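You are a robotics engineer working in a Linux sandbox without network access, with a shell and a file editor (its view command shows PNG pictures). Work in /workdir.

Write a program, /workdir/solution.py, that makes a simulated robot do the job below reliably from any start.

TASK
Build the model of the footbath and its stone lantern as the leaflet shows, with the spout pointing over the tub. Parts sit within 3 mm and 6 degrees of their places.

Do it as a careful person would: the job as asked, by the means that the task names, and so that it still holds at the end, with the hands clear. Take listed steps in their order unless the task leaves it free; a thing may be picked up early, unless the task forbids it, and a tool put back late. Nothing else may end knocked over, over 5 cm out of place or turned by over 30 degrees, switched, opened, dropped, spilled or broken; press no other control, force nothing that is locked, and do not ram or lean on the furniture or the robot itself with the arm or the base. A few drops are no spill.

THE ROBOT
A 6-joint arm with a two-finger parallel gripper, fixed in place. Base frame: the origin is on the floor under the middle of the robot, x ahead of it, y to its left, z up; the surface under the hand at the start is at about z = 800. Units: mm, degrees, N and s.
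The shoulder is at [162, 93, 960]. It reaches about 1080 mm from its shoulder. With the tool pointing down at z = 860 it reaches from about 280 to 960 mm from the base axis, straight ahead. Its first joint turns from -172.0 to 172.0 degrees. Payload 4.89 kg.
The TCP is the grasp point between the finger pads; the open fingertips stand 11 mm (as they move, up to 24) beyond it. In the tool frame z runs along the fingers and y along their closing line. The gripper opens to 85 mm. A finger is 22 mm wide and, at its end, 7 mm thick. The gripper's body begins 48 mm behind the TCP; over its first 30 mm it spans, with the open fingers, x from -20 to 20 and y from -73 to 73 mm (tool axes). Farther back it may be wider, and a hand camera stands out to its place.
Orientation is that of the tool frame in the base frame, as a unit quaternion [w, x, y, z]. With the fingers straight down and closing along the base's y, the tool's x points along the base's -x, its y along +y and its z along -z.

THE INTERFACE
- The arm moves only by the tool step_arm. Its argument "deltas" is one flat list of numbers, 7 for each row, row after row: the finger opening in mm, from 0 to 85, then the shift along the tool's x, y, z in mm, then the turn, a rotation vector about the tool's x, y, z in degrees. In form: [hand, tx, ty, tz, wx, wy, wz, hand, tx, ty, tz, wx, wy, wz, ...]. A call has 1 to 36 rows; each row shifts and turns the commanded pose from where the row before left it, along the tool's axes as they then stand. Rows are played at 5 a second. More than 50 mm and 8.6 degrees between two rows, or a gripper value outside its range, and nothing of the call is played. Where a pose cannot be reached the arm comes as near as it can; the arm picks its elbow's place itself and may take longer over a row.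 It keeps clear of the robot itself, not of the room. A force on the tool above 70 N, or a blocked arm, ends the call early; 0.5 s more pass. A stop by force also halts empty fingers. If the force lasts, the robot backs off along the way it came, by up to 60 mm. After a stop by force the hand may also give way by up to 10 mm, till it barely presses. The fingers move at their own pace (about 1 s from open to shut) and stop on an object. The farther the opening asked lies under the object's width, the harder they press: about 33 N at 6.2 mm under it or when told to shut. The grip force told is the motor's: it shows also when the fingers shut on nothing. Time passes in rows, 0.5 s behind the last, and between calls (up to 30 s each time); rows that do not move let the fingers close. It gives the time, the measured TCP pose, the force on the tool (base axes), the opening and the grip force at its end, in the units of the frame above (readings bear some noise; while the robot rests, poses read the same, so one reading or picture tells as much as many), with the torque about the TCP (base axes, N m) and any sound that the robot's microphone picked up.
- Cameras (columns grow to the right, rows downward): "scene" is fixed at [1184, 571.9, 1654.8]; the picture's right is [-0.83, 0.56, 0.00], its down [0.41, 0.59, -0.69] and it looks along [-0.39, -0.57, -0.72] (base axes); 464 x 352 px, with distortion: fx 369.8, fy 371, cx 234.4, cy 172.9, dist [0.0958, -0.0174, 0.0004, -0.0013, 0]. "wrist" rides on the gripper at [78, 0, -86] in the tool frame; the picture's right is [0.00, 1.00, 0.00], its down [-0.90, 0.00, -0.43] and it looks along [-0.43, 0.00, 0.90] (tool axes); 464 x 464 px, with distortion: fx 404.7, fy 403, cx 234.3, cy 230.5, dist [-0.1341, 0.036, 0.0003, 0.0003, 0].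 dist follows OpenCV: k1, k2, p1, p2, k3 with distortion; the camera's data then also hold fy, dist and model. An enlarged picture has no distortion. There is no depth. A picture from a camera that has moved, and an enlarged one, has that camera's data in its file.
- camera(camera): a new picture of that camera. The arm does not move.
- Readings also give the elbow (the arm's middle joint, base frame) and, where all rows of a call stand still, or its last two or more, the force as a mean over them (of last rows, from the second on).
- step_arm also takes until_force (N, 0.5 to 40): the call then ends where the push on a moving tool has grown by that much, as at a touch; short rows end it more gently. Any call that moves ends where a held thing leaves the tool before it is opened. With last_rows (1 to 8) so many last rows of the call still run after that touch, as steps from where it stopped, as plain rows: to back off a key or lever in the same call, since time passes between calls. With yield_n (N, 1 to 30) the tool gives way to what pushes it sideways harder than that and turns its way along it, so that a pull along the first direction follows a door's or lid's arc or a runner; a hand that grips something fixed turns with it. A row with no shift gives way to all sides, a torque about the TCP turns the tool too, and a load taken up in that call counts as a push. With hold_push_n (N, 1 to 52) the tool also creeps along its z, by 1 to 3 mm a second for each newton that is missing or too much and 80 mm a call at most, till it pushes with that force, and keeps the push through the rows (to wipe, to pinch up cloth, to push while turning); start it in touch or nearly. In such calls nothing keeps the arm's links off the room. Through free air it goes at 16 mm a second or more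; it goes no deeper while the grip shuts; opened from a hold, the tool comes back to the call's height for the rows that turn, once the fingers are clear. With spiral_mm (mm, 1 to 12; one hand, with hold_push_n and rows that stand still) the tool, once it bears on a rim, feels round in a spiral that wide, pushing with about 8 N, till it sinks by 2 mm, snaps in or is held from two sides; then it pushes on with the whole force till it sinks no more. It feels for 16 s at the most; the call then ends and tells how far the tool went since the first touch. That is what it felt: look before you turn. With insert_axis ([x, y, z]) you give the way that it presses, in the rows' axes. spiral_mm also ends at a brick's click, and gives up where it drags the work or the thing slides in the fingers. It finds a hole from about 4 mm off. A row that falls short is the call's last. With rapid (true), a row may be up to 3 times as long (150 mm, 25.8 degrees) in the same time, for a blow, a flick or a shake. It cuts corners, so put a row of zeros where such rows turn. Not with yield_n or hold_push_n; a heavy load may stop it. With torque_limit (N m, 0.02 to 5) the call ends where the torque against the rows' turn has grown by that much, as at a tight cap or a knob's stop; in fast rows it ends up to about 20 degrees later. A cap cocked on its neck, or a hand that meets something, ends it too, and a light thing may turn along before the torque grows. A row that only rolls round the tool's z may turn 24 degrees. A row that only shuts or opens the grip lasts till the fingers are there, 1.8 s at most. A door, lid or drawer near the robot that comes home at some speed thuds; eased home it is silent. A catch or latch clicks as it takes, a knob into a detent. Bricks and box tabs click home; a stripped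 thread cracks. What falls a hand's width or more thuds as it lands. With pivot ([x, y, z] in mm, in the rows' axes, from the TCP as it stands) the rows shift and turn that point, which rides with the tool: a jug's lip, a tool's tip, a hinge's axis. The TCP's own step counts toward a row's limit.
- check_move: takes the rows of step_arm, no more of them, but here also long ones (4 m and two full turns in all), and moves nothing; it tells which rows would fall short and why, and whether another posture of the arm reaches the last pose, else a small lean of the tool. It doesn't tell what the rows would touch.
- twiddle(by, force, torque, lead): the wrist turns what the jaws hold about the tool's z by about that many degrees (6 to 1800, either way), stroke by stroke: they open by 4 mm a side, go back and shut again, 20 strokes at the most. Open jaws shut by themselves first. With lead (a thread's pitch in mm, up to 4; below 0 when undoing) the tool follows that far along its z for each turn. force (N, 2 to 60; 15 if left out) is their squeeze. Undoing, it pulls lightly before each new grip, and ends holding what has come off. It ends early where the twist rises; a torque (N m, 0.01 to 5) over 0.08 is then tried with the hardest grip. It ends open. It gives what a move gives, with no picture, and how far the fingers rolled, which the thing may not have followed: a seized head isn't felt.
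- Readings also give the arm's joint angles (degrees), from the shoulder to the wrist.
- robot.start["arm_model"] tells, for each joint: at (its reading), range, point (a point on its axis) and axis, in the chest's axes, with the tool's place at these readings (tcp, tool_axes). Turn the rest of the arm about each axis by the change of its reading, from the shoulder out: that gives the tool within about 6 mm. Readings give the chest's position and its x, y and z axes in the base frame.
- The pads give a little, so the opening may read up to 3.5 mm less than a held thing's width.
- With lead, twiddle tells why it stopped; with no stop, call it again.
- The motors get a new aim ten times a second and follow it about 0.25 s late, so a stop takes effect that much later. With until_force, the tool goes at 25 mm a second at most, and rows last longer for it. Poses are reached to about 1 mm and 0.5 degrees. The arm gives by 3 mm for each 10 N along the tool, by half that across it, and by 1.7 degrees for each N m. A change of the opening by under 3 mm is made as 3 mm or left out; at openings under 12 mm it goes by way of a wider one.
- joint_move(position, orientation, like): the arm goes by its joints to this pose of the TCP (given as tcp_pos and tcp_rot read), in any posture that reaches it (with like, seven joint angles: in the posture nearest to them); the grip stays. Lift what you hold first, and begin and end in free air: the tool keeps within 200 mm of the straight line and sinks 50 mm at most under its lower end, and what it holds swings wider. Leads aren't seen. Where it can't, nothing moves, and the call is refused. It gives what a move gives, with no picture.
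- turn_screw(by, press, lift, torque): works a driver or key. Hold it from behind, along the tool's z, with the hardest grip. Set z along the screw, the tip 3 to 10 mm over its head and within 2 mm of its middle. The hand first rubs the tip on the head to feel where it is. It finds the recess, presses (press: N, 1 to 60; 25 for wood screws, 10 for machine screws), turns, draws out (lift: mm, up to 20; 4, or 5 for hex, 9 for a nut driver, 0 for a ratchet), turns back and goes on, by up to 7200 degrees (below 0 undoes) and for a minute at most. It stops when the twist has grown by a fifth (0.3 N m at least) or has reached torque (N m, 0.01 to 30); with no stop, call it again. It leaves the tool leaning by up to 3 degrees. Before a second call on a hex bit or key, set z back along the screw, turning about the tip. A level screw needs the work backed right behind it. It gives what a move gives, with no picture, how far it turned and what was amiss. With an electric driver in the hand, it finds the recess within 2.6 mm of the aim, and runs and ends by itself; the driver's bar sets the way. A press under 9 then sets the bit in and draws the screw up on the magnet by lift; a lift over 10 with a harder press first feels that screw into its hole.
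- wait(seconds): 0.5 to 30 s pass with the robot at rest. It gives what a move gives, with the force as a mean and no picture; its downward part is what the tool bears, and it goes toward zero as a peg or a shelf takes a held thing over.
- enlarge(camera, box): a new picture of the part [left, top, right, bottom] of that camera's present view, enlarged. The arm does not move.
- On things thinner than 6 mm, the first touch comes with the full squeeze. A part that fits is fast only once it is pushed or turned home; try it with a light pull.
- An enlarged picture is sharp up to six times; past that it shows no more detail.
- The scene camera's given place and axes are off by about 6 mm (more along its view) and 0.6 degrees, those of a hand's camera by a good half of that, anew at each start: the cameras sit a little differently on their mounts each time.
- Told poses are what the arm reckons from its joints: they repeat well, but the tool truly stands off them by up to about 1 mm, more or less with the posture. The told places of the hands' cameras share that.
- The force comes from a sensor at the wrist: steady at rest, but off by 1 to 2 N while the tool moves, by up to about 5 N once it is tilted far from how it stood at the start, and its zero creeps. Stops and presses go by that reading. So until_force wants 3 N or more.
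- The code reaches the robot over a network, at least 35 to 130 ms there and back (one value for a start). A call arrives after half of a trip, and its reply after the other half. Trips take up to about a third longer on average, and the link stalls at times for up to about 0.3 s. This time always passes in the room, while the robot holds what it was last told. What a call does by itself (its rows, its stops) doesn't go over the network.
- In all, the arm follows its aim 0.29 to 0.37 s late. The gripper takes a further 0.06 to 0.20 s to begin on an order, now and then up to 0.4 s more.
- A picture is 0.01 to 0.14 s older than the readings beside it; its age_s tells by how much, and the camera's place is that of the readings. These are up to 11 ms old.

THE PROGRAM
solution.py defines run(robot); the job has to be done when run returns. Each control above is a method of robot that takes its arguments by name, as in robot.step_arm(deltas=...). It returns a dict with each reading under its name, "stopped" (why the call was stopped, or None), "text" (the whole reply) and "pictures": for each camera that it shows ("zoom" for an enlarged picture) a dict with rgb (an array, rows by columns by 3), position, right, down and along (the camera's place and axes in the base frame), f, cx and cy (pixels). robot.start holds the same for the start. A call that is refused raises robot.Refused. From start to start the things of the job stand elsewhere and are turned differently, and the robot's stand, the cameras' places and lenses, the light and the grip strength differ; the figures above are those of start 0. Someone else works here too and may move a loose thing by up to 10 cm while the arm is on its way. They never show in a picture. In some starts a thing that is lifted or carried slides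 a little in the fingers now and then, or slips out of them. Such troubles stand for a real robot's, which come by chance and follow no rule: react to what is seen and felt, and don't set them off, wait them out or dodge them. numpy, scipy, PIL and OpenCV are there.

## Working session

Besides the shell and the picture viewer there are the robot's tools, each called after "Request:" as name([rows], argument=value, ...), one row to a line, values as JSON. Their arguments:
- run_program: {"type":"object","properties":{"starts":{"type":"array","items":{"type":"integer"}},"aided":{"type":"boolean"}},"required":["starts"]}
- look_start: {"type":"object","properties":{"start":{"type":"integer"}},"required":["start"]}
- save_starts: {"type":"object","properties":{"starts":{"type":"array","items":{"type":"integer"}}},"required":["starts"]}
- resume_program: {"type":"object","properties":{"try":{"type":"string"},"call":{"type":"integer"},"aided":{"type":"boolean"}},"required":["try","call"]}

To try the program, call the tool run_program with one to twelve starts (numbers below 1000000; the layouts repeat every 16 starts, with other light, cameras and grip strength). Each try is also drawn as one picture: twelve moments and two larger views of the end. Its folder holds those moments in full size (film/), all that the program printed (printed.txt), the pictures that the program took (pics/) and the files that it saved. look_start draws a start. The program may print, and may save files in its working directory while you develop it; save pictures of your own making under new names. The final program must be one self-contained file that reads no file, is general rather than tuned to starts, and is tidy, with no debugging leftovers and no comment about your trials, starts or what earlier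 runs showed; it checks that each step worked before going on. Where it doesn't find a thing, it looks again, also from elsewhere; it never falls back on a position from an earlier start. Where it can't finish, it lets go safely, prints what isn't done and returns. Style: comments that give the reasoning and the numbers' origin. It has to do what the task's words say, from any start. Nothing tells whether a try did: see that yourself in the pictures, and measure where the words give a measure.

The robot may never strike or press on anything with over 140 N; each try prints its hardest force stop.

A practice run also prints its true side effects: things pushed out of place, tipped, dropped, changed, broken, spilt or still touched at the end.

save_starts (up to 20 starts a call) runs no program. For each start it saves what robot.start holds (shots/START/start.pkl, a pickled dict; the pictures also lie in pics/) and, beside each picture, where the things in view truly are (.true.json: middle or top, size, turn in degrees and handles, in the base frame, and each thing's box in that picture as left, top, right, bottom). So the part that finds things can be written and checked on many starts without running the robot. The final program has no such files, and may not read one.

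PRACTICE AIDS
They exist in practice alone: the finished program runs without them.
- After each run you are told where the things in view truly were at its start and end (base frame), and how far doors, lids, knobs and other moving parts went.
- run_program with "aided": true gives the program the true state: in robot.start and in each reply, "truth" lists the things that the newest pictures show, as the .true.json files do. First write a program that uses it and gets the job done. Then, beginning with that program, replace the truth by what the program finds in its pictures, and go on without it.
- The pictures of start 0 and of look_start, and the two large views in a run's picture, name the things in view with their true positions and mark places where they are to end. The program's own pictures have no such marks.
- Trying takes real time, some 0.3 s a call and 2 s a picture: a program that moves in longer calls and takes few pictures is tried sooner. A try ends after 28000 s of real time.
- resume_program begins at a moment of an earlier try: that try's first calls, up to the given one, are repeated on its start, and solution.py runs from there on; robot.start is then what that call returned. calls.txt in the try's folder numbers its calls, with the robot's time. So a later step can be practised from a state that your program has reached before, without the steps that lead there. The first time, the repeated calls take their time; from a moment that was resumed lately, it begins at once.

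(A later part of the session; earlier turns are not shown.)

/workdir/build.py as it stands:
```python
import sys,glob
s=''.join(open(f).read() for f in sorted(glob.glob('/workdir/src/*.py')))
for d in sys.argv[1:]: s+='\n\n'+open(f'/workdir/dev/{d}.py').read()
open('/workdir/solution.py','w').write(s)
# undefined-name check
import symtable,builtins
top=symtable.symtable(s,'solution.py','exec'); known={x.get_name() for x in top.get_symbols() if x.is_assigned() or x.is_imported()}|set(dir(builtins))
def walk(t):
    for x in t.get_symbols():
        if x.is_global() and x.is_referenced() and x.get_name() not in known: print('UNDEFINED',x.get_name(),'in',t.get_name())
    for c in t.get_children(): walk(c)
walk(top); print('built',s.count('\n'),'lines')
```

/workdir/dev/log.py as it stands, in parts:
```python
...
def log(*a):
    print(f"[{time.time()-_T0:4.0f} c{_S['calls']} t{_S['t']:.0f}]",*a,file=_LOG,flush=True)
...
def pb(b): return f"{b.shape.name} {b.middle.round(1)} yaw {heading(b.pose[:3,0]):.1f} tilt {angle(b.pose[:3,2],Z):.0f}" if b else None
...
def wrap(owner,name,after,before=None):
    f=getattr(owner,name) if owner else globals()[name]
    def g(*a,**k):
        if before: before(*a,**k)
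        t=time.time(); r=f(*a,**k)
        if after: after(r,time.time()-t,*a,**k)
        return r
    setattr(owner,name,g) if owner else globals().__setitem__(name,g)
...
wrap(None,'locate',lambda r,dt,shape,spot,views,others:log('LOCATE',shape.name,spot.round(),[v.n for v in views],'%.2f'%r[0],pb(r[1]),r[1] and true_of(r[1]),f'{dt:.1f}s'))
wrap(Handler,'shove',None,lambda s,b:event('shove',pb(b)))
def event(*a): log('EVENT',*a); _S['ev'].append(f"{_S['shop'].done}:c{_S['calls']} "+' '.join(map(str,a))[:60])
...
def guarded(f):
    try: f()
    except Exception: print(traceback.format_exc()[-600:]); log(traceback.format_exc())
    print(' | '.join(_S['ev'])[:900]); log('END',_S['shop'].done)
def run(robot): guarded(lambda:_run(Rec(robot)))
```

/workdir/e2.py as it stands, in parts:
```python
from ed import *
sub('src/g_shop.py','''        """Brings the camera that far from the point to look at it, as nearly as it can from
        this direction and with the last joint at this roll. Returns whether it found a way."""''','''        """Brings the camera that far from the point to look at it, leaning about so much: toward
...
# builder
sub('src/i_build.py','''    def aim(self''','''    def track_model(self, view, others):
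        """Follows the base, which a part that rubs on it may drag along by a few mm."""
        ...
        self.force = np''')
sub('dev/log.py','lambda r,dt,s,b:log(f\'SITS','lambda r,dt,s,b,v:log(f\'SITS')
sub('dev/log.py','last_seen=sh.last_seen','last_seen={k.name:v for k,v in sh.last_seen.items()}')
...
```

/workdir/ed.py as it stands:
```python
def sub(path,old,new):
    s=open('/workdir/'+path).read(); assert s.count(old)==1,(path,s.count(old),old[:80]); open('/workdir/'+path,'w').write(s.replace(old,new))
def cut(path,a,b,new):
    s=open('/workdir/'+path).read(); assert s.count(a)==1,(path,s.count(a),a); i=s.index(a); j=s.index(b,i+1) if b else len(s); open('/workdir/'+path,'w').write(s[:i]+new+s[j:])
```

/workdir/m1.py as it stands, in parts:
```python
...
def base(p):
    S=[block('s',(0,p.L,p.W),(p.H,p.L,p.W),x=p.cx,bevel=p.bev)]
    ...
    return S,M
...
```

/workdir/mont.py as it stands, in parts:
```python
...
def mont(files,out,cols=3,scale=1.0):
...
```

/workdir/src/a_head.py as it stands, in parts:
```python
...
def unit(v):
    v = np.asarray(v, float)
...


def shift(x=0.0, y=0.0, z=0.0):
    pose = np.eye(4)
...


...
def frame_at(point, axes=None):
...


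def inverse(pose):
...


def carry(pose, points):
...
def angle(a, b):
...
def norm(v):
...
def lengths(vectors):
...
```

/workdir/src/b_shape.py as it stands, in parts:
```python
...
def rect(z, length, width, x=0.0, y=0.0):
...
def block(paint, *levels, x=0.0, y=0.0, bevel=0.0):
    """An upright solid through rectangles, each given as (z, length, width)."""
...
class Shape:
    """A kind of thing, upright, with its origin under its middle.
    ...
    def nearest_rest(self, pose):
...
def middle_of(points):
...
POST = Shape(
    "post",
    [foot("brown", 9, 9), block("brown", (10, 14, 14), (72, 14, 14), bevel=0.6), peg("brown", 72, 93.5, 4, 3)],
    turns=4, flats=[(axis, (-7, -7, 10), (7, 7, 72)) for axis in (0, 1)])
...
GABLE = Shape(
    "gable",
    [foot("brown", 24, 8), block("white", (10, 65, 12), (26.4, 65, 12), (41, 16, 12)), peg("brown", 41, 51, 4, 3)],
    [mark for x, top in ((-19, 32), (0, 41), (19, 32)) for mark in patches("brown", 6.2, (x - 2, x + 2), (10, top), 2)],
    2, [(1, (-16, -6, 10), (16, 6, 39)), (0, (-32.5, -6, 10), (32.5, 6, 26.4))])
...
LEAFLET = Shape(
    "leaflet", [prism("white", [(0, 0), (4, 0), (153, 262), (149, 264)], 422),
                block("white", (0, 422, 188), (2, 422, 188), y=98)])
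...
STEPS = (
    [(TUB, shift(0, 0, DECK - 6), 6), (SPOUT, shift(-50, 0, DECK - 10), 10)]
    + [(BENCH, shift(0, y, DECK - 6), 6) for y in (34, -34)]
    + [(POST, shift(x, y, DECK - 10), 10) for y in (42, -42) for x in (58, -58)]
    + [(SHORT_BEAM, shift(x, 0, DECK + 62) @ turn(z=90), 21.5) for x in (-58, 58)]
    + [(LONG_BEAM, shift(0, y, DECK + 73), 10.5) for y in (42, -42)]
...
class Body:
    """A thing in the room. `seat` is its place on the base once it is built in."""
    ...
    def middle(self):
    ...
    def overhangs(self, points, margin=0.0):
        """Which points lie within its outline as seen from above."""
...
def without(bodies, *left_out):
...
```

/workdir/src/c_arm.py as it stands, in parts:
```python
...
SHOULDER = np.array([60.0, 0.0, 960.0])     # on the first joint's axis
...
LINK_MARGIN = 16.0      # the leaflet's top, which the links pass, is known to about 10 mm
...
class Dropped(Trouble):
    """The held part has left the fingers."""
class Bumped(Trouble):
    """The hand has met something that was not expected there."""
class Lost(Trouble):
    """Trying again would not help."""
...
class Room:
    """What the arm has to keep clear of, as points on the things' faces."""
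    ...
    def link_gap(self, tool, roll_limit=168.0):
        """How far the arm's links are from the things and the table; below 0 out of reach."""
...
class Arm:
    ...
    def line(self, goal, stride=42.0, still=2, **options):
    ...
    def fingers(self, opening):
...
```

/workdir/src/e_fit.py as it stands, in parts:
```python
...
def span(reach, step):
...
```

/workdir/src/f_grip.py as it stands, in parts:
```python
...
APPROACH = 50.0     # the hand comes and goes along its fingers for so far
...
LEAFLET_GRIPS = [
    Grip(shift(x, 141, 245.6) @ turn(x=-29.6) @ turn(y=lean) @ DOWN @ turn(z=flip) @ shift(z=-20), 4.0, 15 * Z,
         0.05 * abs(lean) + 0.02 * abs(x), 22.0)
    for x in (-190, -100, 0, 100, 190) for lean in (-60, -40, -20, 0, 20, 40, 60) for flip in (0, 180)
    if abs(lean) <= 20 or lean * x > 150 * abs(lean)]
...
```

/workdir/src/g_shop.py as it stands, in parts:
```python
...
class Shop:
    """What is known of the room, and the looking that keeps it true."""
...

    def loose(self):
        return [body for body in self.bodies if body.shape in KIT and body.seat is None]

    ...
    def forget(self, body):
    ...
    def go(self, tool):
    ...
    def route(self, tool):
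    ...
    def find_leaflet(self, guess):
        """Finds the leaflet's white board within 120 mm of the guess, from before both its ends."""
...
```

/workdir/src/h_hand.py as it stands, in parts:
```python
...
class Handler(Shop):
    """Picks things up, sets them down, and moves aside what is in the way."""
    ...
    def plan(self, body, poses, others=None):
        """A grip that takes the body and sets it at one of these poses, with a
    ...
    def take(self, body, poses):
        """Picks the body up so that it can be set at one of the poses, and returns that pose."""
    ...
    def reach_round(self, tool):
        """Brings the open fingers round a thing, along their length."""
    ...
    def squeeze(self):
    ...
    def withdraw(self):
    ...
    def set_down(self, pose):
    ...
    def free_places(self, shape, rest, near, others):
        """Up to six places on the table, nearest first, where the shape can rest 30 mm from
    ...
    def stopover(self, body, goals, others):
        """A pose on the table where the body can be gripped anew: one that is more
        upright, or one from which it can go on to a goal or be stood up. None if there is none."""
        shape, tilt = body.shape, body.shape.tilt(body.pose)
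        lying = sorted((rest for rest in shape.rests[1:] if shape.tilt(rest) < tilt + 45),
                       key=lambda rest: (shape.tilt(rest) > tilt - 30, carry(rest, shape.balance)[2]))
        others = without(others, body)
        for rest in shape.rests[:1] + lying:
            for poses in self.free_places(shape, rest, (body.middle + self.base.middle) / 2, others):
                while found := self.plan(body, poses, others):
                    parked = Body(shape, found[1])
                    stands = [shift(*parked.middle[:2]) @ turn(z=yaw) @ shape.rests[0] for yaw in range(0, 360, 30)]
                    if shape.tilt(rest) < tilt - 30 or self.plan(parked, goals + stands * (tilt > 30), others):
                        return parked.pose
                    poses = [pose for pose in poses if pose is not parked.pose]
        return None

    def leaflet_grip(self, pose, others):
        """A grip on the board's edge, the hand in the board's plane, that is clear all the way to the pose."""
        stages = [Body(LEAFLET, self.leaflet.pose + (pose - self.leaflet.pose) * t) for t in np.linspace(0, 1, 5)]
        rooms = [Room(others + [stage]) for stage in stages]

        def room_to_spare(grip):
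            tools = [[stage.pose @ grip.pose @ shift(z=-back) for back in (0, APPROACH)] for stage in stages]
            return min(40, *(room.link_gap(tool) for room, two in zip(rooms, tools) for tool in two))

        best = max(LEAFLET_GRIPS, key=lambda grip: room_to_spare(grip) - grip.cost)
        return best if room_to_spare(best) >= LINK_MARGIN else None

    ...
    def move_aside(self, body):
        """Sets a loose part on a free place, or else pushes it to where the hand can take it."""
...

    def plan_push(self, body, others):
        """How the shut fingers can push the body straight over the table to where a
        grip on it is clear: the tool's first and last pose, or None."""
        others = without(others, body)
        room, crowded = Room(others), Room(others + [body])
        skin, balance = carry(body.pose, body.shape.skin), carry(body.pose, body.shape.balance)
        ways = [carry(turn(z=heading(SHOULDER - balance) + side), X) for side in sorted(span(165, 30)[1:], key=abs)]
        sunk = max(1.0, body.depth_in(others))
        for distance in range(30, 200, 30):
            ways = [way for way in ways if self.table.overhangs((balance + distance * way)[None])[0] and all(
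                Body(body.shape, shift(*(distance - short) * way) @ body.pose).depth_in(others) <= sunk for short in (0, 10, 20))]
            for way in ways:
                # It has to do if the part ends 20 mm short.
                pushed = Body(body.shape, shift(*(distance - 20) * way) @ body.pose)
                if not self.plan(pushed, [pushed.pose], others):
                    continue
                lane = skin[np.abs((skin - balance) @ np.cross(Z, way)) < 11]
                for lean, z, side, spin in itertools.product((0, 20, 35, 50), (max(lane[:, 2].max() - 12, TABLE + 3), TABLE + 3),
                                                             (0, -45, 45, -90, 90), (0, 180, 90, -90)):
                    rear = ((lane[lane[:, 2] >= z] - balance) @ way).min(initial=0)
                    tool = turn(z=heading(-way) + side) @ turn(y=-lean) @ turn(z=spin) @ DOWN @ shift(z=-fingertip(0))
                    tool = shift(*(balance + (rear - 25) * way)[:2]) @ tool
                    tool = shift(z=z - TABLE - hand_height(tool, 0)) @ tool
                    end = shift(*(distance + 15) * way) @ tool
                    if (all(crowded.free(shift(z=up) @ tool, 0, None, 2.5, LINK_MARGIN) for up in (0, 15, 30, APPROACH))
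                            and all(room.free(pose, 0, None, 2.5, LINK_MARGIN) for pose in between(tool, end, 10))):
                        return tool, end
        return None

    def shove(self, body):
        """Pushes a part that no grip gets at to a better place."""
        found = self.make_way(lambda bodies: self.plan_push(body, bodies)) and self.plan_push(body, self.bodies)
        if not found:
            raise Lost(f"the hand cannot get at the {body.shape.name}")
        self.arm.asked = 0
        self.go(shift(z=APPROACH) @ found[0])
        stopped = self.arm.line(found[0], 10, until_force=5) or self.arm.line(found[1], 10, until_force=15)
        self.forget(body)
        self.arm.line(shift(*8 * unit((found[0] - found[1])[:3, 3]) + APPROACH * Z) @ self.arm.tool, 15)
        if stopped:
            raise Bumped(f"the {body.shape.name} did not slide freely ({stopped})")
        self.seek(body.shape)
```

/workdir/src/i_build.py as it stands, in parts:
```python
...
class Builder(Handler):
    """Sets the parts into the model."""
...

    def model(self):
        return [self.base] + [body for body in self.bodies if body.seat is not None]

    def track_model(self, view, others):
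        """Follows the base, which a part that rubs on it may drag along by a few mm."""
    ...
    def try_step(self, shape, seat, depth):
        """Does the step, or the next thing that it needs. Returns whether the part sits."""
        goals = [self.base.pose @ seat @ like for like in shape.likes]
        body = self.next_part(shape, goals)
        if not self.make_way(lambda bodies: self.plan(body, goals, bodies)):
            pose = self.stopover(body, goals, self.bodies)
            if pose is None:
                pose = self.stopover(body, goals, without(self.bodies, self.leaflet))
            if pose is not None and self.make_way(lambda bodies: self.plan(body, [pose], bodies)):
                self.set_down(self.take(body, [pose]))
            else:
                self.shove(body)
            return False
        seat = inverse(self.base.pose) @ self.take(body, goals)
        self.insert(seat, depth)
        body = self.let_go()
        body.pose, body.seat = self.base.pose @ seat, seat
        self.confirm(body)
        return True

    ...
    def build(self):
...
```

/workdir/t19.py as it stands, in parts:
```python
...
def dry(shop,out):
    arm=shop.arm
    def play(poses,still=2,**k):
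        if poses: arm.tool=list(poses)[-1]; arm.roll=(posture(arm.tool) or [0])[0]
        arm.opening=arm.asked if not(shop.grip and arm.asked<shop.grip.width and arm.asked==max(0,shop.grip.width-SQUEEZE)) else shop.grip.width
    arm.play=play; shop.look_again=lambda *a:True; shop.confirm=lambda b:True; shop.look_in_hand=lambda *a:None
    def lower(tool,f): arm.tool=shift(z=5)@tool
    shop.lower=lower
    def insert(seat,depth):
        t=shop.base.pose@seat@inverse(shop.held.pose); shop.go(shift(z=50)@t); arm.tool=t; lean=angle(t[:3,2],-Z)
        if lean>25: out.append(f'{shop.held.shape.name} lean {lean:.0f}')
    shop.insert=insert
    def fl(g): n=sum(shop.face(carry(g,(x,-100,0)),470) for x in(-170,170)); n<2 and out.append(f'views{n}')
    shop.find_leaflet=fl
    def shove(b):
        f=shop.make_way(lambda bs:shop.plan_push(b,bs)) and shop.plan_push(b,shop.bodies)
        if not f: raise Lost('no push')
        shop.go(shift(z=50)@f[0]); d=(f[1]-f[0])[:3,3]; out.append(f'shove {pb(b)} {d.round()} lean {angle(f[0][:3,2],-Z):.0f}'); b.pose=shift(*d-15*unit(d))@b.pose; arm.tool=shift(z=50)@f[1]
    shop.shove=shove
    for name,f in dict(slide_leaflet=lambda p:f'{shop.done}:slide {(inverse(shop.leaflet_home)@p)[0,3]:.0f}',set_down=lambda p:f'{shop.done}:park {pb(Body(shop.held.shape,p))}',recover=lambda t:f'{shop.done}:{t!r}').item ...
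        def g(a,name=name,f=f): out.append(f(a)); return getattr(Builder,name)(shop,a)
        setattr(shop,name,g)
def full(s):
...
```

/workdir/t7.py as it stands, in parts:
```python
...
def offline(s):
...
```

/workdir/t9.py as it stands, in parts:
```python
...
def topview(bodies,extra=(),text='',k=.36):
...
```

```bash
cd /workdir; cut -c1-420 /tmp/a.txt; pgrep -af t19; cat t9.py; sed -n '/def free_places/,/def put_away/p' src/h_hand.py
```

```text
0 82s 1:slide 363 | shove roof [597.  268.  826.2] yaw -99.0 tilt 0 [-40. -20.   0.] lean 0 | 1:Trouble("the leaflet's way is not free") | 1:slide 363 | shove roof [570.2 254.6 826.2] yaw -99.0 tilt 0 [-40. -20.   0.] lean 0 | 1:Trouble("the leaflet's way is not free") | 1:slide 363 | shove roof [543.3 241.2 826.2] yaw -99.0 tilt 0 [-40. -20.   0.] lean 20 | 1:Trouble("the leaflet's way is not free") | 1:slide 363 | 
1 51s 10:slide -93 | 10:park stone pillar [ 602.4 -270.5  822.8] yaw 90.0 tilt 0 | views1 | 19:slide 147 | views1 | 19:park stone hat [ 702.4 -230.5  813.5] yaw 60.0 tilt 0 | 20:slide 0
2 42s 1:slide 299 | 20:slide 0
3 465s 13:slide -179 | views1 | FAIL 16 Lost('no push')
4 93s 1:slide 184 | shove roof [591.  354.  826.2] yaw -30.0 tilt 0 [-37. -25.   0.] lean 0 | 1:Trouble("the leaflet's way is not free") | 1:slide 184 | shove roof [566.  337.4 826.2] yaw -30.0 tilt 0 [-37. -25.   0.] lean 0 | 1:Trouble("the leaflet's way is not free") | 1:slide 184 | shove roof [541.1 320.7 826.2] yaw -30.0 tilt 0 [-37. -25.   0.] lean 0 | 1:Trouble("the leaflet's way is not free") | 1:slide 184 | s
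5 32s 
6 88s 13:slide 271 | 13:park roof [720.1 306.8 826.2] yaw -90.0 tilt 0 | 14:slide -149 | views1 | 19:slide 121 | views1 | 19:park stone hat [ 739.3 -333.3  813.5] yaw 90.0 tilt 0 | 20:slide 0
import sys; sys.argv=sys.argv[:1]
exec(open('t7.py').read())
def topview(bodies,extra=(),text='',k=.36):
    o=np.full((int(800*k),int(1600*k),3),255,np.uint8)
    f=lambda P:np.int32(np.c_[(P[:,1]+850)*k,(P[:,0]-220)*k])
    for b in bodies: cv2.fillConvexPoly(o,cv2.convexHull(f(b.corners)),{'leaflet':(220,220,220),'rack':(220,190,140),'base':(150,150,150)}.get(b.shape.name,(60,60,160)))
    for b,c in extra: cv2.polylines(o,[cv2.convexHull(f(b.corners))],True,c,1)
    cv2.putText(o,text,(4,14),0,.45,(0,0,0)); o[-1]=0; o[:,-1]=0
    return o
if __name__=='__main__':
  ims=[]
  for s in (0,3,4,6,7,8,9,10,11):
    shop=offline(s); home=shop.leaflet.pose; ex=[]; txt=f'{s}: '
    for shape,seat,depth in STEPS:
        body=min((b for b in shop.bodies if b.shape is shape and b.seat is None),key=lambda b:norm(b.middle-shop.base.middle))
        if norm((body.middle-SHOULDER)[:2])>860:
            for d in sorted(span(420,30),key=abs):
                if d and (d>0)!=(body.middle[1]<0): continue
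                shop.leaflet.pose=shift(*shop.base.pose[:3,0]*d)@home
                if shop.plan(body,[shop.base.pose@seat@l for l in shape.likes]):
                    if d: ex+=[(Body(LEAFLET,shop.leaflet.pose),(255,0,0)),(Body(shape,body.pose),(255,0,0))]; txt+=f'{shape.name} {d:.0f}; '
                    break
            shop.leaflet.pose=home
        body.pose=shop.base.pose@seat; body.seat=seat
    ims.append(topview(offline(s).bodies,ex,txt))
  mont(ims,'view/a.png',3,1)
    def free_places(self, shape, rest, near, others):
        """Up to six places on the table, nearest first, where the shape can rest 30 mm from
        the others and the leaflet's lane, well within reach. Each is a list of poses, turned this way and that."""
        spots = carry(self.table.pose, np.stack(np.meshgrid(span(700, 20), span(400, 20), 0), -1).reshape(-1, 3))
        spots = spots[self.table.overhangs(spots, -40) & (np.abs(lengths((spots - SHOULDER)[:, :2]) - 660) < 170)]
        lane = [Body(LEAFLET, self.leaflet_home @ shift(along)) for along in (-420, 0, 420)]
        taken = cKDTree(Room(others + lane).rough[:, :2])
        spots = spots[taken.query(spots[:, :2])[0] > 40] * (1, 1, 0)
        rest, chosen = shift(*-carry(rest, shape.middle)[:2]) @ rest, []
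        for spot in spots[np.argsort(lengths((spots - near)[:, :2]))]:
            if len(chosen) < 6 and all(norm(spot - other) > 110 for other in chosen):
                poses = [shift(*spot) @ turn(z=yaw) @ rest for yaw in range(0, 360, 30)]
                poses = [pose for pose in poses if taken.query(carry(pose, shape.rough)[:, :2])[0].min() > 30]
                if poses:
                    chosen.append(spot)
                    yield poses

    def put_away(self):
```

```bash
cd /workdir && export OMP_NUM_THREADS=1 OPENBLAS_NUM_THREADS=1; cat > t21.py <<'E'
__name__='x'
exec(open('t9.py').read())
ims=[]
for s in (0,1,3,4,6,9):
    shop=offline(s); corners = carry(inverse(shop.base.pose), np.vstack([body.corners for body in shop.bodies]))
    table = Body(Shape("table", [block("wood", *((z, *np.ptp(corners, axis=0)[:2]) for z in (-1, 0)))]), shop.base.pose @ shift(*middle_of(corners)[:2]))
    o=topview(shop.bodies,[(table,(0,160,0))],str(s),k=.42)
    for b in shop.loose():
        if b.shape not in(POST,GABLE): cv2.putText(o,b.shape.name.split()[-1][:4],(int((b.middle[1]+850)*.42)+6,int((b.middle[0]-220)*.42)),0,.35,(200,0,0))
    ims.append(o)
mont(ims,'view/a.png',2,1)
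E
python3 t21.py; tail -1 /tmp/a.txt | cut -c1-300
```

```text
6 88s 13:slide 271 | 13:park roof [720.1 306.8 826.2] yaw -90.0 tilt 0 | 14:slide -149 | views1 | 19:slide 121 | views1 | 19:park stone hat [ 739.3 -333.3  813.5] yaw 90.0 tilt 0 | 20:slide 0
```

View /workdir/view/a.png

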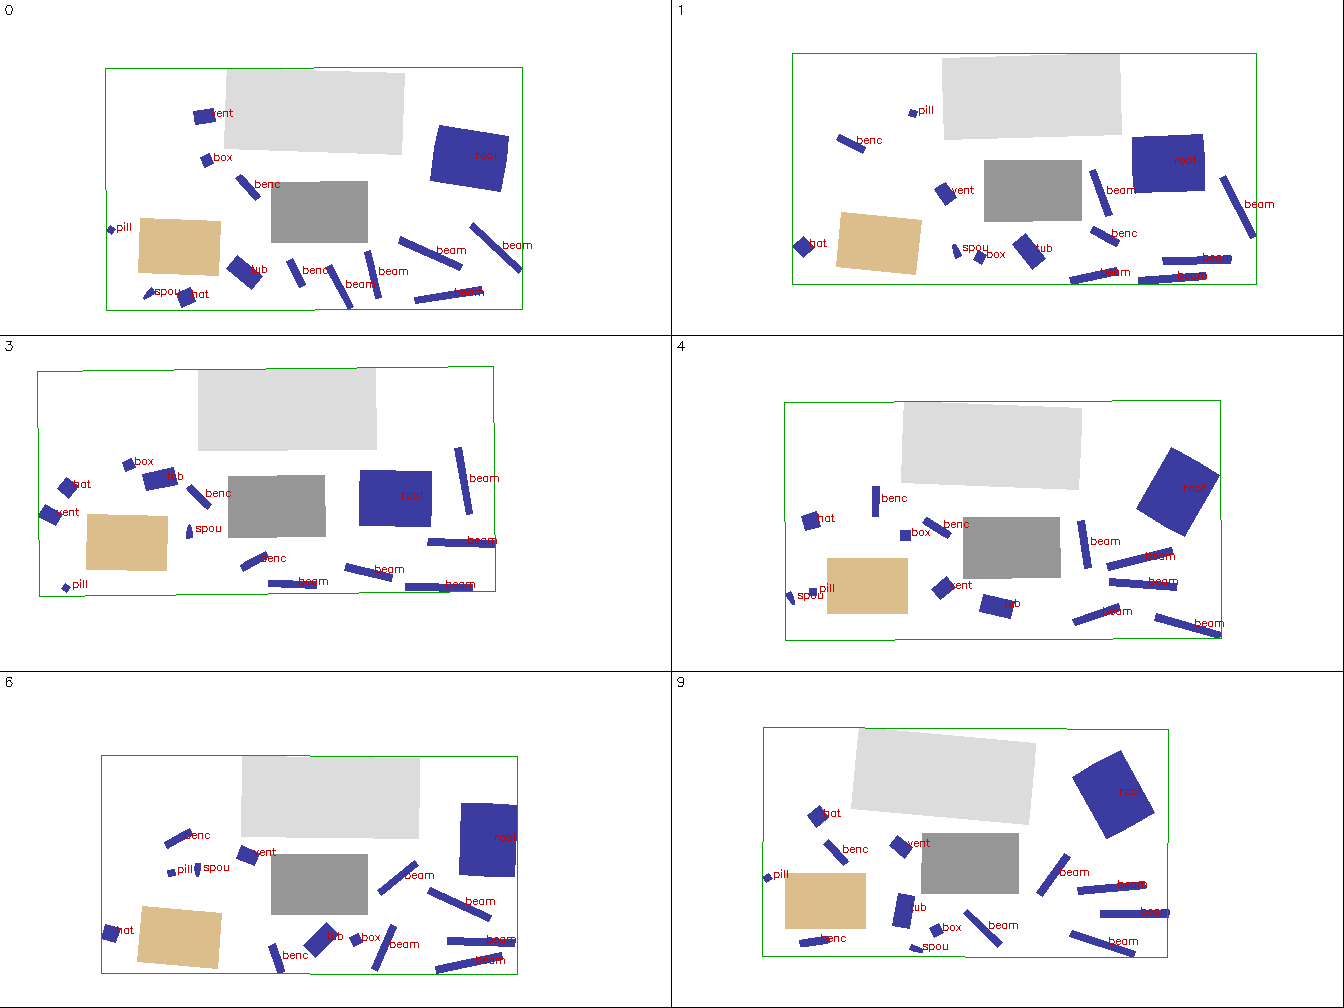

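```bash
cd /workdir && export OMP_NUM_THREADS=1 OPENBLAS_NUM_THREADS=1; kill 5998; cat > t22.py <<'E'
import sys; sys.argv=sys.argv[:1]
exec(open('t19.py').read())
shop=full(3)
for shape,seat,depth in STEPS[:16]:
    body=min((b for b in shop.bodies if b.shape is shape and b.seat is None),key=lambda b:norm(b.middle-shop.base.middle)); body.pose=shop.base.pose@seat; body.seat=seat
others=without(shop.bodies,shop.leaflet); foot = carry(shop.leaflet_home, (0, 98, 0)); print(foot)
P=lambda a:frame_at(foot, shop.base.pose) @ shift(a, -98)
for k in (16,17,19):
  shape,seat,depth=STEPS[k]; goals=[shop.base.pose@seat@l for l in shape.likes]; body=[b for b in shop.loose() if b.shape is shape][0]; print(pb(body))
  f=shop.plan(body,goals,others); print(f and angle(f[0].pose[:3,2],-Z), 'pickable',bool(shop.plan(body,[body.pose])))
  print([(a,int(bool(shop.plan(body,goals,others+[Body(LEAFLET,P(a))])))) for a in range(0,481,60)])
print([(a,int(bool(shop.leaflet_grip(P(a),others))),int(shop.table.overhangs(carry(P(a), [(-70, 0, 0), (70, 0, 0)])).all())) for a in range(0,481,30)])
for g in LEAFLET_GRIPS:
    r=''.join('#' if min(Room(others+[Body(LEAFLET,P(a))]).link_gap(P(a)@g.pose@shift(z=-b)) for b in (0,50))>16 else '.' for a in range(-420,481,30))
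    if r.count('#')>8: print(r,g.pose[:3,3].round(),g.pose[:3,2])
E
python3 t22.py
```

```text
[ 393.39 -165.86  800.82]
steam vent [ 646.7 -730.   819.8] yaw 60.8 tilt 0
14.999999999999996 pickable False
[(0, 0), (60, 0), (120, 0), (180, 0), (240, 0), (300, 1), (360, 1), (420, 1), (480, 1)]
stone pillar [ 819.7 -692.4  823. ] yaw 51.7 tilt 0
30.00000000000003 pickable False
[(0, 0), (60, 0), (120, 0), (180, 0), (240, 0), (300, 0), (360, 0), (420, 1), (480, 1)]
stone hat [ 581.1 -688.5  814.2] yaw 51.0 tilt 0
0.0 pickable True
[(0, 1), (60, 1), (120, 1), (180, 1), (240, 1), (300, 1), (360, 1), (420, 1), (480, 1)]
[(0, 1, 1), (30, 1, 1), (60, 1, 1), (90, 1, 1), (120, 1, 1), (150, 1, 1), (180, 1, 1), (210, 1, 1), (240, 1, 1), (270, 1, 1), (300, 1, 1), (330, 1, 1), (360, 1, 1), (390, 0, 1), (420, 0, 1), (450, 0, 0), (480, 0, 0)]
..........#################.... [-207.  146.  254.] [ 0.87 -0.25 -0.43]
..........#################.... [-207.  146.  254.] [ 0.87 -0.25 -0.43]
.......###############......... [-203.  149.  259.] [ 0.64 -0.38 -0.67]
.......#################....... [-203.  149.  259.] [ 0.64 -0.38 -0.67]
...##################.......... [-197.  150.  262.] [ 0.34 -0.46 -0.82]
##################............. [-190.  151.  263.] [ 0.   -0.49 -0.87]
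....##########................. [-183.  150.  262.] [-0.34 -0.46 -0.82]
##############................. [-183.  150.  262.] [-0.34 -0.46 -0.82]
##################............. [-107.  150.  262.] [ 0.34 -0.46 -0.82]
###############................ [-100.  151.  263.] [ 0.   -0.49 -0.87]
.##########.................... [-93. 150. 262.] [-0.34 -0.46 -0.82]
###########.................... [-93. 150. 262.] [-0.34 -0.46 -0.82]
###############................ [ -7. 150. 262.] [ 0.34 -0.46 -0.82]
###########.................... [ -0. 151. 263.] [ 0.   -0.49 -0.87]
########......................# [  7. 150. 262.] [-0.34 -0.46 -0.82]
########......................# [  7. 150. 262.] [-0.34 -0.46 -0.82]
###########.................... [ 93. 150. 262.] [ 0.34 -0.46 -0.82]
########......................# [100. 151. 263.] [ 0.   -0.49 -0.87]
####......................##### [107. 150. 262.] [-0.34 -0.46 -0.82]
####......................##### [107. 150. 262.] [-0.34 -0.46 -0.82]
########.....................## [183. 150. 262.] [ 0.34 -0.46 -0.82]
#####......................#### [190. 151. 263.] [ 0.   -0.49 -0.87]
#......................######## [197. 150. 262.] [-0.34 -0.46 -0.82]
#......................######## [197. 150. 262.] [-0.34 -0.46 -0.82]
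....................########### [203. 149. 259.] [-0.64 -0.38 -0.67]
................############### [207. 146. 254.] [-0.87 -0.25 -0.43]
```

```bash
cd /workdir && export OMP_NUM_THREADS=1 OPENBLAS_NUM_THREADS=1; cat > e3.py <<'E'
from ed import *
cut('src/h_hand.py','    def free_places(','        rest, chosen =','''    def free_places(self, shape, rest, near, others):
        """Up to six places on the table, the handiest first, where the shape can rest 30 mm from
        the others and well within reach. Each is a list of poses, turned this way and that."""
        spots = carry(self.table.pose, np.stack(np.meshgrid(span(700, 20), span(400, 20), 0), -1).reshape(-1, 3))
        spots = spots[self.table.overhangs(spots, -40) & (np.abs(lengths((spots - SHOULDER)[:, :2]) - 640) < 180)]
        taken = cKDTree(Room(others).rough[:, :2])
        spots = spots[taken.query(spots[:, :2])[0] > 40] * (1, 1, 0)
        in_lane = (spots - self.leaflet_home[:3, 3]) @ self.base.pose[:3, 1] > -shape.radius - 20     # the leaflet's
''')
sub('src/h_hand.py','np.argsort(lengths((spots - near)[:, :2]))','np.argsort(lengths((spots - near)[:, :2]) + 300 * in_lane)')
sub('src/h_hand.py','''        shape, tilt = body.shape, body.shape.tilt(body.pose)
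''','''        if not self.plan(body, [body.pose], others):
            return None
        shape, tilt = body.shape, body.shape.tilt(body.pose)
''')
cut('src/h_hand.py','    def leaflet_grip(','    def plan_push','''    def move_aside(self, body, keep_off=()):
        """Sets a loose part on a free place. Returns whether there was a way to."""
        rest = body.shape.nearest_rest(body.pose)
        for poses in self.free_places(body.shape, rest, body.middle, self.bodies + list(keep_off)):
            if self.plan(body, poses):
                self.set_down(self.take(body, poses))
                return True
        return False

    def leaflet_stages(self, pose):
        return [Body(LEAFLET, self.leaflet.pose + (pose - self.leaflet.pose) * t) for t in np.linspace(0, 1, 7)]

    def leaflet_grip(self, stages):
        """A grip on the board's edge that is clear at all these stages of a slide, or None."""
        rooms = [Room(without(self.bodies, self.leaflet) + [stage]) for stage in stages]

        def room_to_spare(grip):
            tools = [[stage.pose @ grip.pose @ shift(z=-back) for back in (0, APPROACH)] for stage in stages]
            return min(40, *(room.link_gap(tool) for room, two in zip(rooms, tools) for tool in two))

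        best = max(LEAFLET_GRIPS, key=lambda grip: room_to_spare(grip) - grip.cost)
        return best if room_to_spare(best) >= LINK_MARGIN else None

    def leaflet_blockers(self, pose):
        """The things that the leaflet would come within 10 mm of on its way to the pose."""
        def in_the_way(body):
            points = carry(body.pose, body.shape.skin)
            # What stands close by the leaflet already may be passed as closely.
            margin = 2 if self.leaflet.overhangs(points, 10).any() else 10
            return any(stage.overhangs(points, margin).any() for stage in self.leaflet_stages(pose)[3::3])

        return list(filter(in_the_way, without(self.bodies, self.leaflet)))

    def slide_leaflet(self, pose):
        """Slides the leaflet over the table toward the pose, as far as one grip
        takes it, after moving aside the parts in its way."""
        arm, stages = self.arm, self.leaflet_stages(pose)
        for body in self.leaflet_blockers(pose):
            if body in self.loose() and not self.move_aside(body, stages):
                raise Lost(f"the {body.shape.name} is in the leaflet's way")
        while not (grip := self.leaflet_grip(stages)):
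            stages.pop()
            if len(stages) < 2:
                raise Lost("no grip on the leaflet is clear")
        self.grip, arm.asked, pose = grip, grip.opening, stages[-1].pose
        self.reach_round(self.leaflet.pose @ grip.pose)
        self.squeeze()
        stopped = arm.line(pose @ grip.pose, stride=10, until_force=20)
        self.leaflet.pose = frame_at((*(arm.tool @ inverse(grip.pose))[:2, 3], pose[2, 3]), pose)
        self.withdraw()
        self.find_leaflet(self.leaflet.pose)
        if stopped:
            raise Bumped(f"the leaflet did not slide freely ({stopped})")

    def make_way(self, works):
        """If it is the leaflet that keeps works(bodies) from holding, slides it along
        the base, no farther than needed. Returns whether it did."""
        others = without(self.bodies, self.leaflet)
        if not works(others):
            return False
        # Set square to the base, its foot passes the base at an even distance.
        foot = carry(self.leaflet_home, (0, 98, 0))
        options = []
        for pose in (frame_at(foot, self.base.pose) @ shift(along, -98) for along in span(450, 30)):
            blockers = self.leaflet_blockers(pose)
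            if set(blockers) <= set(self.loose()) and self.table.overhangs(carry(pose, [(-70, 0, 0), (70, 0, 0)])).all():
                options.append((norm((pose - self.leaflet.pose)[:3, 3]) + 400 * len(blockers), pose))
        for _, pose in sorted(options, key=lambda option: option[0]):
            # It ends up to 15 mm off its aim along the slide, and 5 across.
            spread_out = [Body(LEAFLET, pose @ shift(*corner)) for corner in rect(0, 30, 10)]
            if works(others + spread_out) and self.leaflet_grip(spread_out):
                self.slide_leaflet(pose)
                return True
        return False

''')
cut('src/h_hand.py','    def shove(',None,'''    def shove(self, body):
        """Pushes a part that no grip gets at to a better place. Returns whether there was a way to."""
        found = self.plan_push(body, self.bodies)
        if not found:
            return False
        arm, (first, last) = self.arm, found
        arm.asked = 0
        self.go(shift(z=APPROACH) @ first)
        stopped = arm.line(first, 10, until_force=5) or arm.line(last, 10, until_force=15)
        arm.line(shift(*8 * unit((first - last)[:3, 3]) + APPROACH * Z) @ arm.tool, 15)
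        self.forget(body)
        self.last_seen[body.shape] = arm.tool[:3, 3]
        if stopped:
            raise Bumped(f"the {body.shape.name} did not slide freely ({stopped})")
        return True

    def work_free(self, body, goals):
        """For a part that cannot be set straight away, does the simplest thing that helps."""
        pose = self.stopover(body, goals, self.bodies)
        if pose is not None:
            return self.set_down(self.take(body, [pose]))
        if self.make_way(lambda bodies: self.plan(body, goals, bodies)):
            return None
        pose = self.stopover(body, goals, without(self.bodies, self.leaflet))
        if pose is not None and self.make_way(lambda bodies: self.plan(body, [pose], bodies)):
            return None
        wanted = goals if self.plan(body, [body.pose]) else [body.pose]
        for other in without(self.loose(), body):
            if self.plan(body, wanted, without(self.bodies, other)) and self.move_aside(other):
                return None
        if self.shove(body) or self.make_way(lambda bodies: self.plan_push(body, bodies)):
            return None
        raise Lost(f"the hand cannot get at the {body.shape.name}")
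''')
cut('src/i_build.py','        if not self.make_way(','        seat = inverse','''        if not self.plan(body, goals):
            self.work_free(body, goals)
            return False
''')
cut('t19.py','    def shove(b):','    shop.shove=shove','''    def shove(b):
        f=shop.plan_push(b,shop.bodies)
        if not f: return False
        shop.go(shift(z=50)@f[0]); d=(f[1]-f[0])[:3,3]; out.append(f'shove {pb(b)} {d.round()} lean {angle(f[0][:3,2],-Z):.0f}'); b.pose=shift(*d-15*unit(d))@b.pose; arm.tool=shift(z=50)@f[1]; return True
''')
E
python3 e3.py && python3 build.py log; (python3 t19.py 3 0 1 2 4  > /tmp/a.txt 2>&1 &) ; timeout 560 python3 t19.py 9 6 7 8 10 11 15; cat /tmp/a.txt
```

```text
built 2143 lines
9 75s 3:slide -350 | 3:park stone hat [ 625.1 -471.   813.5] yaw 30.0 tilt 0 | 16:park steam vent [ 665.8 -311.2  819. ] yaw 30.0 tilt 0 | 17:slide 68 | 20:slide 0 | views1
6 54s 13:park gable [ 779.4 -273.3  825.5] yaw 180.0 tilt 0 | 14:slide -149 | views1 | 19:slide 121 | views1 | stone hat lean 37 | 20:slide 0
7 56s 3:slide 309 | 3:park roof [ 463.  -451.1  826.2] yaw 0.0 tilt 0 | views1 | 20:slide 0
8 54s 16:slide 392 | 20:slide 0
10 46s 17:slide 239 | views1 | stone pillar lean 38 | 20:slide 0
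11 41s 17:slide 242 | views1 | stone pillar lean 30 | 20:slide 0
15 32s shove roof [ 291.  -998.   826.2] yaw -2.0 tilt 0 [-30. 132.   0.] lean 50
3 85s 13:slide -179 | views1 | 16:slide 331 | views1 | 16:slide 331 | 17:slide 421 | stone pillar lean 30 | 20:slide 0 | views1 | 20:slide 0
0 73s 1:slide 333 | 1:park roof [ 590.8 -481.7  826.2] yaw 180.0 tilt 0 | 14:slide -117 | 14:park light box [ 650.4 -321.5  813.5] yaw 30.0 tilt 0 | 14:park steam vent [ 690.3 -261.4  819. ] yaw 150.0 tilt 0 | 14:park roof [729.4 138.6 826.2] yaw 180.0 tilt 0 | views1 | 17:slide 3 | 19:slide 303 | 20:slide 0
1 27s 
2 43s 1:slide -271 | views1 | 20:slide 0
4 40s 1:slide 154 | 1:park roof [ 460.9 -402.9  826.2] yaw 180.0 tilt 0 | views1 | spout lean 45 | long beam lean 30 | 20:slide 0 | views1
```

```bash
cd /workdir && export OMP_NUM_THREADS=1 OPENBLAS_NUM_THREADS=1; cat > e4.py <<'E'
from ed import *
cut('src/h_hand.py','    def work_free(',None,'''    def work_free(self, body, goals):
        """For a part that cannot be set straight away, does the simplest thing that helps."""
        pose = self.stopover(body, goals, self.bodies)
        if pose is not None:
            self.set_down(self.take(body, [pose]))
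            return
        wanted = goals if self.plan(body, goals, self.model()) else [body.pose]

        def reachable(bodies):
            return self.plan(body, wanted, bodies)

        if not (self.make_way(reachable, [])
                or self.shove(body, goals)
                or self.make_way(reachable, self.loose())
                or any(reachable(without(self.bodies, other)) and self.move_aside(other) for other in without(self.loose(), body))
                or self.make_way(lambda bodies: self.plan_push(body, goals, bodies), self.loose())):
            raise Lost(f"the hand cannot get at the {body.shape.name}")
''')
sub('src/h_hand.py','''    def make_way(self, works):
        """If it is the leaflet that keeps works(bodies) from holding, slides it along
        the base, no farther than needed. Returns whether it did."""
        others = without(self.bodies, self.leaflet)
        if not works(others):''','''    def make_way(self, works, movable):
        """If it is the leaflet that keeps works(bodies) from holding, slides it along the base, no
        farther than needed, and only where at most `movable` parts lie. Returns whether it did."""
        others = without(self.bodies, self.leaflet)
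        if works(self.bodies) or not works(others):''')
sub('src/h_hand.py','set(blockers) <= set(self.loose())','set(blockers) <= set(movable)')
sub('src/h_hand.py','def plan_push(self, body, others)','def plan_push(self, body, goals, others)')
sub('src/h_hand.py','self.plan(pushed, [pushed.pose], others)','self.plan(pushed, goals if body.shape.tilt(body.pose) < 10 else [pushed.pose], others)')
sub('src/h_hand.py','def shove(self, body)','def shove(self, body, goals)')
sub('src/h_hand.py','self.plan_push(body, self.bodies)','self.plan_push(body, goals, self.bodies)')
m='''    def model(self):
        return [self.base] + [body for body in self.bodies if body.seat is not None]

'''
sub('src/i_build.py',m,''); sub('src/g_shop.py','    def loose(self):',m+'    def loose(self):')
sub('t19.py','def shove(b)','def shove(b,g)'); sub('t19.py','plan_push(b,','plan_push(b,g,')
sub('dev/log.py',"wrap(Handler,'shove',None,lambda s,b:event('shove',pb(b)))","wrap(Handler,'shove',lambda r,dt,s,b,g:event('shove',r,pb(b)))")
open('dev/drop.py','w').write('''_ins=Builder.insert; _dropped=set(); _rng=np.random.default_rng()
def _insert(s,seat,depth):
    if s.done not in _dropped and _rng.uniform()<0.75:
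        _dropped.add(s.done); r=s.route(shift(z=APPROACH)@s.base.pose@seat@inverse(s.held.pose))
        if r:
            s.arm.play(r[:_rng.integers(1,len(r)+1)],still=0); log('DEVDROP',s.held.shape.name,carry(inverse(s.base.pose),s.arm.tool[:3,3])); s.arm.fingers(s.grip.opening+6); raise Dropped('dev')
    _dropped.add(s.done); return _ins(s,seat,depth)
Builder.insert=_insert
''')
sub('dev/log.py',"print(' | '.join(_S['ev'])[:900])","print(' | '.join(e for e in _S['ev'] if \"'dev'\" not in e)[:500])")
E
python3 e4.py && python3 build.py log drop
timeout 500 python3 t19.py 0 & timeout 500 python3 t19.py 15 9; wait
```

```text
built 2153 lines
15 38s shove roof [ 291.  -998.   826.2] yaw -2.0 tilt 0 [-30. 132.   0.] lean 50
0 56s 1:slide 333 | 1:park roof [ 590.8 -481.7  826.2] yaw 180.0 tilt 0 | shove long beam [923.  218.  805.5] yaw 99.0 tilt 0 [-73. -18.   0.] lean 20 | 20:slide 0
9 87s 3:slide -350 | 3:park stone hat [ 625.1 -471.   813.5] yaw 30.0 tilt 0 | 16:park steam vent [ 665.8 -311.2  819. ] yaw 30.0 tilt 0 | 17:slide 68 | 20:slide 0 | views1
```

Request:
run_program(starts=[1,5,12,14], aided=true)

```text
start 1: the program ran to its end; ended at 360 s after 201 calls; force stops 0; side effects: none; picture: runs/028_start1/film.png
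truly, at the start (base frame, mm): model tub middle [819.0, 0.0, 808.0], turned 40.0 degrees; model bench middle [783.0, 181.0, 813.0], turned -119.0 degrees; model bench middle [562.0, -424.0, 813.0], turned 63.0 degrees; model post middle [746.0, -428.0, 855.0], turned 84.0 degrees; model post middle [752.0, -378.0, 855.0], turned 84.0 degrees; model post middle [757.0, -328.0, 855.0], turned 84.0 degrees; model post middle [763.0, -278.0, 855.0], turned 84.0 degrees; bamboo spout middle [816.0, -174.0, 820.0], turned -159.0 degrees; short beam middle [680.0, 171.0, 805.0], turned 20.0 degrees; white gable middle [794.0, -408.0, 833.0], turned 84.0 degrees; short beam middle [877.0, 155.0, 805.0], turned 102.0 degrees; white gable middle [805.0, -308.0, 833.0], turned 84.0 degrees; long beam middle [883.0, 340.0, 805.0], turned 94.0 degrees; long beam middle [840.0, 399.0, 805.0], turned 91.0 degrees; long beam middle [713.0, 498.0, 805.0], turned 27.0 degrees; model roof middle [610.0, 332.0, 827.0], turned 92.0 degrees
truly, at the end (base frame, mm): model tub middle [827.0, -11.0, 820.0], turned 40.0 degrees; model bench middle [783.0, 181.0, 813.0], turned -119.0 degrees; model bench middle [562.0, -424.0, 813.0], turned 63.0 degrees; model post middle [746.0, -428.0, 855.0], turned 84.0 degrees; model post middle [752.0, -378.0, 855.0], turned 84.0 degrees; model post middle [757.0, -328.0, 855.0], turned 84.0 degrees; model post middle [763.0, -278.0, 855.0], turned 84.0 degrees; bamboo spout middle [816.0, -174.0, 820.0], turned -159.0 degrees; short beam middle [680.0, 171.0, 805.0], turned 20.0 degrees; white gable middle [794.0, -408.0, 833.0], turned 84.0 degrees; short beam middle [877.0, 155.0, 805.0], turned 102.0 degrees; white gable middle [805.0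, -308.0, 833.0], turned 84.0 degrees; long beam middle [883.0, 340.0, 805.0], turned 94.0 degrees; long beam middle [840.0, 399.0, 805.0], turned 91.0 degrees; long beam middle [713.0, 498.0, 805.0], turned 27.0 degrees; model roof middle [610.0, 332.0, 827.0], turned 92.0 degrees
Stopped, as it was not found. Not set: tub, spout, bench, bench, post, post, post, post, short beam, short beam, long beam, long beam, gable, gable, long beam, roof, steam vent, stone pillar, light box, stone hat

start 5: the program ran to its end; ended at 67 s after 44 calls; force stops 0; side effects: none; picture: runs/028_start5/film.png
truly, at the start (base frame, mm): model tub middle [758.0, -20.0, 808.0], turned -136.0 degrees; model bench middle [708.0, -416.0, 813.0], turned 36.0 degrees; model bench middle [355.0, -422.0, 813.0], turned 59.0 degrees; model post middle [770.0, -191.0, 855.0], turned -135.0 degrees; model post middle [735.0, -226.0, 855.0], turned -135.0 degrees; model post middle [700.0, -261.0, 855.0], turned -135.0 degrees; model post middle [664.0, -297.0, 855.0], turned -135.0 degrees; bamboo spout middle [468.0, -347.0, 820.0], turned -104.0 degrees; short beam middle [244.0, -583.0, 805.0], turned -130.0 degrees; white gable middle [721.0, -177.0, 833.0], turned -135.0 degrees; short beam middle [386.0, -689.0, 805.0], turned 160.0 degrees; white gable middle [650.0, -247.0, 833.0], turned -135.0 degrees; long beam middle [198.0, -515.0, 805.0], turned 38.0 degrees; long beam middle [98.0, -690.0, 805.0], turned -132.0 degrees; long beam middle [165.0, -754.0, 805.0], turned -134.0 degrees; model roof middle [284.0, -884.0, 827.0], turned -24.0 degrees
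truly, at the end (base frame, mm): model tub middle [758.0, -20.0, 808.0], turned -136.0 degrees; model bench middle [708.0, -416.0, 813.0], turned 36.0 degrees; model bench middle [355.0, -422.0, 813.0], turned 59.0 degrees; model post middle [770.0, -191.0, 855.0], turned -135.0 degrees; model post middle [735.0, -226.0, 855.0], turned -135.0 degrees; model post middle [700.0, -261.0, 855.0], turned -135.0 degrees; model post middle [664.0, -297.0, 855.0], turned -135.0 degrees; bamboo spout middle [468.0, -347.0, 820.0], turned -104.0 degrees; short beam middle [244.0, -583.0, 805.0], turned -130.0 degrees; white gable middle [721.0, -177.0, 833.0], turned -135.0 degrees; short beam middle [386.0, -689.0, 805.0], turned 160.0 degrees; white gable middle [650.0, -247.0, 833.0], turned -135.0 degrees; long beam middle [198.0, -515.0, 805.0], turned 38.0 degrees; long beam middle [98.0, -690.0, 805.0], turned -132.0 degrees; long beam middle [165.0, -754.0, 805.0], turned -134.0 degrees; model roof middle [284.0, -884.0, 827.0], turned -24.0 degrees
Stopped, as the arm was stopped on its way (out of reach). Not set: tub, spout, bench, bench, post, post, post, post, short beam, short beam, long beam, long beam, gable, gable, long beam, roof, steam vent, stone pillar, light box, stone hat

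start 12: the program ran to its end; ended at 942 s after 483 calls; force stops 0; side effects: none; picture: runs/028_start12/film.png
truly, at the start (base frame, mm): model tub middle [793.0, -236.0, 808.0], turned 56.0 degrees; model bench middle [871.0, -191.0, 813.0], turned -93.0 degrees; model bench middle [853.0, -71.0, 813.0], turned 19.0 degrees; model post middle [730.0, -479.0, 855.0], turned 87.0 degrees; model post middle [733.0, -429.0, 855.0], turned 87.0 degrees; model post middle [735.0, -379.0, 855.0], turned 87.0 degrees; model post middle [738.0, -329.0, 855.0], turned 87.0 degrees; bamboo spout middle [760.0, -597.0, 820.0], turned -28.0 degrees; short beam middle [844.0, 15.0, 805.0], turned -8.0 degrees; white gable middle [776.0, -457.0, 833.0], turned 87.0 degrees; short beam middle [671.0, 157.0, 805.0], turned 25.0 degrees; white gable middle [782.0, -357.0, 833.0], turned 87.0 degrees; long beam middle [853.0, 296.0, 805.0], turned -86.0 degrees; long beam middle [700.0, 287.0, 805.0], turned 83.0 degrees; long beam middle [789.0, 318.0, 805.0], turned 84.0 degrees; model roof middle [552.0, 334.0, 827.0], turned 116.0 degrees
truly, at the end (base frame, mm): model tub middle [672.0, -64.0, 820.0], turned 90.0 degrees; model bench middle [638.0, -64.0, 825.0], turned -90.0 degrees; model bench middle [706.0, -64.0, 825.0], turned -90.0 degrees; model post middle [730.0, -479.0, 855.0], turned 87.0 degrees; model post middle [733.0, -429.0, 855.0], turned 87.0 degrees; model post middle [652.0, -286.0, 807.0], turned -39.0 degrees; model post middle [630.0, -6.0, 855.0], turned 90.0 degrees; bamboo spout middle [672.0, -104.0, 828.0], turned 90.0 degrees; short beam middle [844.0, 15.0, 805.0], turned -8.0 degrees; white gable middle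 [776.0, -457.0, 833.0], turned 87.0 degrees; short beam middle [671.0, 157.0, 805.0], turned 25.0 degrees; white gable middle [782.0, -357.0, 833.0], turned 87.0 degrees; long beam middle [853.0, 296.0, 805.0], turned -86.0 degrees; long beam middle [700.0, 287.0, 805.0], turned 83.0 degrees; long beam middle [789.0, 318.0, 805.0], turned 84.0 degrees; model roof middle [552.0, 334.0, 827.0], turned 116.0 degrees
Stopped, as it was moved as the hand came. Not set: post, post, post, short beam, short beam, long beam, long beam, gable, gable, long beam, roof, steam vent, stone pillar, light box, stone hat
3:c162 shove True bench [812.8 -62.3 812.5] yaw 79.9 tilt 180 | 3:c181 park bench [794.9 -43.5 835. ] yaw -90.0 tilt 90 | 5:c261 Trouble('it was moved as the hand came') | 5:c279 Trouble('it was moved as the hand came') | 5:c297 Trouble('it was moved as the hand came') | 5:c315 Trouble('it was moved as the hand came') | 5:c333 Trouble('it was moved as the hand came') | 5:c351 Trouble('it was moved as the hand came') | 5:c369 Trouble('it was moved as the hand came') | 5:c387 Trouble('it was moved

start 14: the program ran to its end; ended at 377 s after 199 calls; force stops 0; side effects: none; picture: runs/028_start14/film.png
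truly, at the start (base frame, mm): model tub middle [779.0, -80.0, 808.0], turned 51.0 degrees; model bench middle [772.0, -213.0, 813.0], turned 121.0 degrees; model bench middle [599.0, -257.0, 813.0], turned 40.0 degrees; model post middle [732.0, -447.0, 855.0], turned 95.0 degrees; model post middle [727.0, -397.0, 855.0], turned 95.0 degrees; model post middle [722.0, -347.0, 855.0], turned 95.0 degrees; model post middle [718.0, -297.0, 855.0], turned 95.0 degrees; bamboo spout middle [669.0, -230.0, 820.0], turned 103.0 degrees; short beam middle [686.0, 154.0, 805.0], turned -88.0 degrees; white gable middle [774.0, -418.0, 833.0], turned 95.0 degrees; short beam middle [786.0, 127.0, 805.0], turned 89.0 degrees; white gable middle [765.0, -318.0, 833.0], turned 95.0 degrees; long beam middle [795.0, 324.0, 805.0], turned -98.0 degrees; long beam middle [738.0, 341.0, 805.0], turned 91.0 degrees; long beam middle [690.0, 365.0, 805.0], turned 88.0 degrees; model roof middle [562.0, 357.0, 827.0], turned -119.0 degrees
truly, at the end (base frame, mm): model tub middle [625.0, -62.0, 820.0], turned 90.0 degrees; model bench middle [772.0, -213.0, 813.0], turned 121.0 degrees; model bench middle [599.0, -257.0, 813.0], turned 40.0 degrees; model post middle [732.0, -447.0, 855.0], turned 95.0 degrees; model post middle [727.0, -397.0, 855.0], turned 95.0 degrees; model post middle [722.0, -347.0, 855.0], turned 95.0 degrees; model post middle [718.0, -297.0, 855.0], turned 95.0 degrees; bamboo spout middle [669.0, -230.0, 820.0], turned 103.0 degrees; short beam middle [686.0, 154.0, 805.0], turned -88.0 degrees; white gable middle [774.0, -418.0, 833.0], turned 95.0 degrees; short beam middle [786.0, 127.0, 805.0], turned 89.0 degrees; white gable middle [765.0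, -318.0, 833.0], turned 95.0 degrees; long beam middle [795.0, 324.0, 805.0], turned -98.0 degrees; long beam middle [738.0, 341.0, 805.0], turned 91.0 degrees; long beam middle [690.0, 365.0, 805.0], turned 88.0 degrees; model roof middle [562.0, 357.0, 827.0], turned -119.0 degrees
Stopped, as it was not found. Not set: tub, spout, bench, bench, post, post, post, post, short beam, short beam, long beam, long beam, gable, gable, long beam, roof, steam vent, stone pillar, light box, stone hat
```

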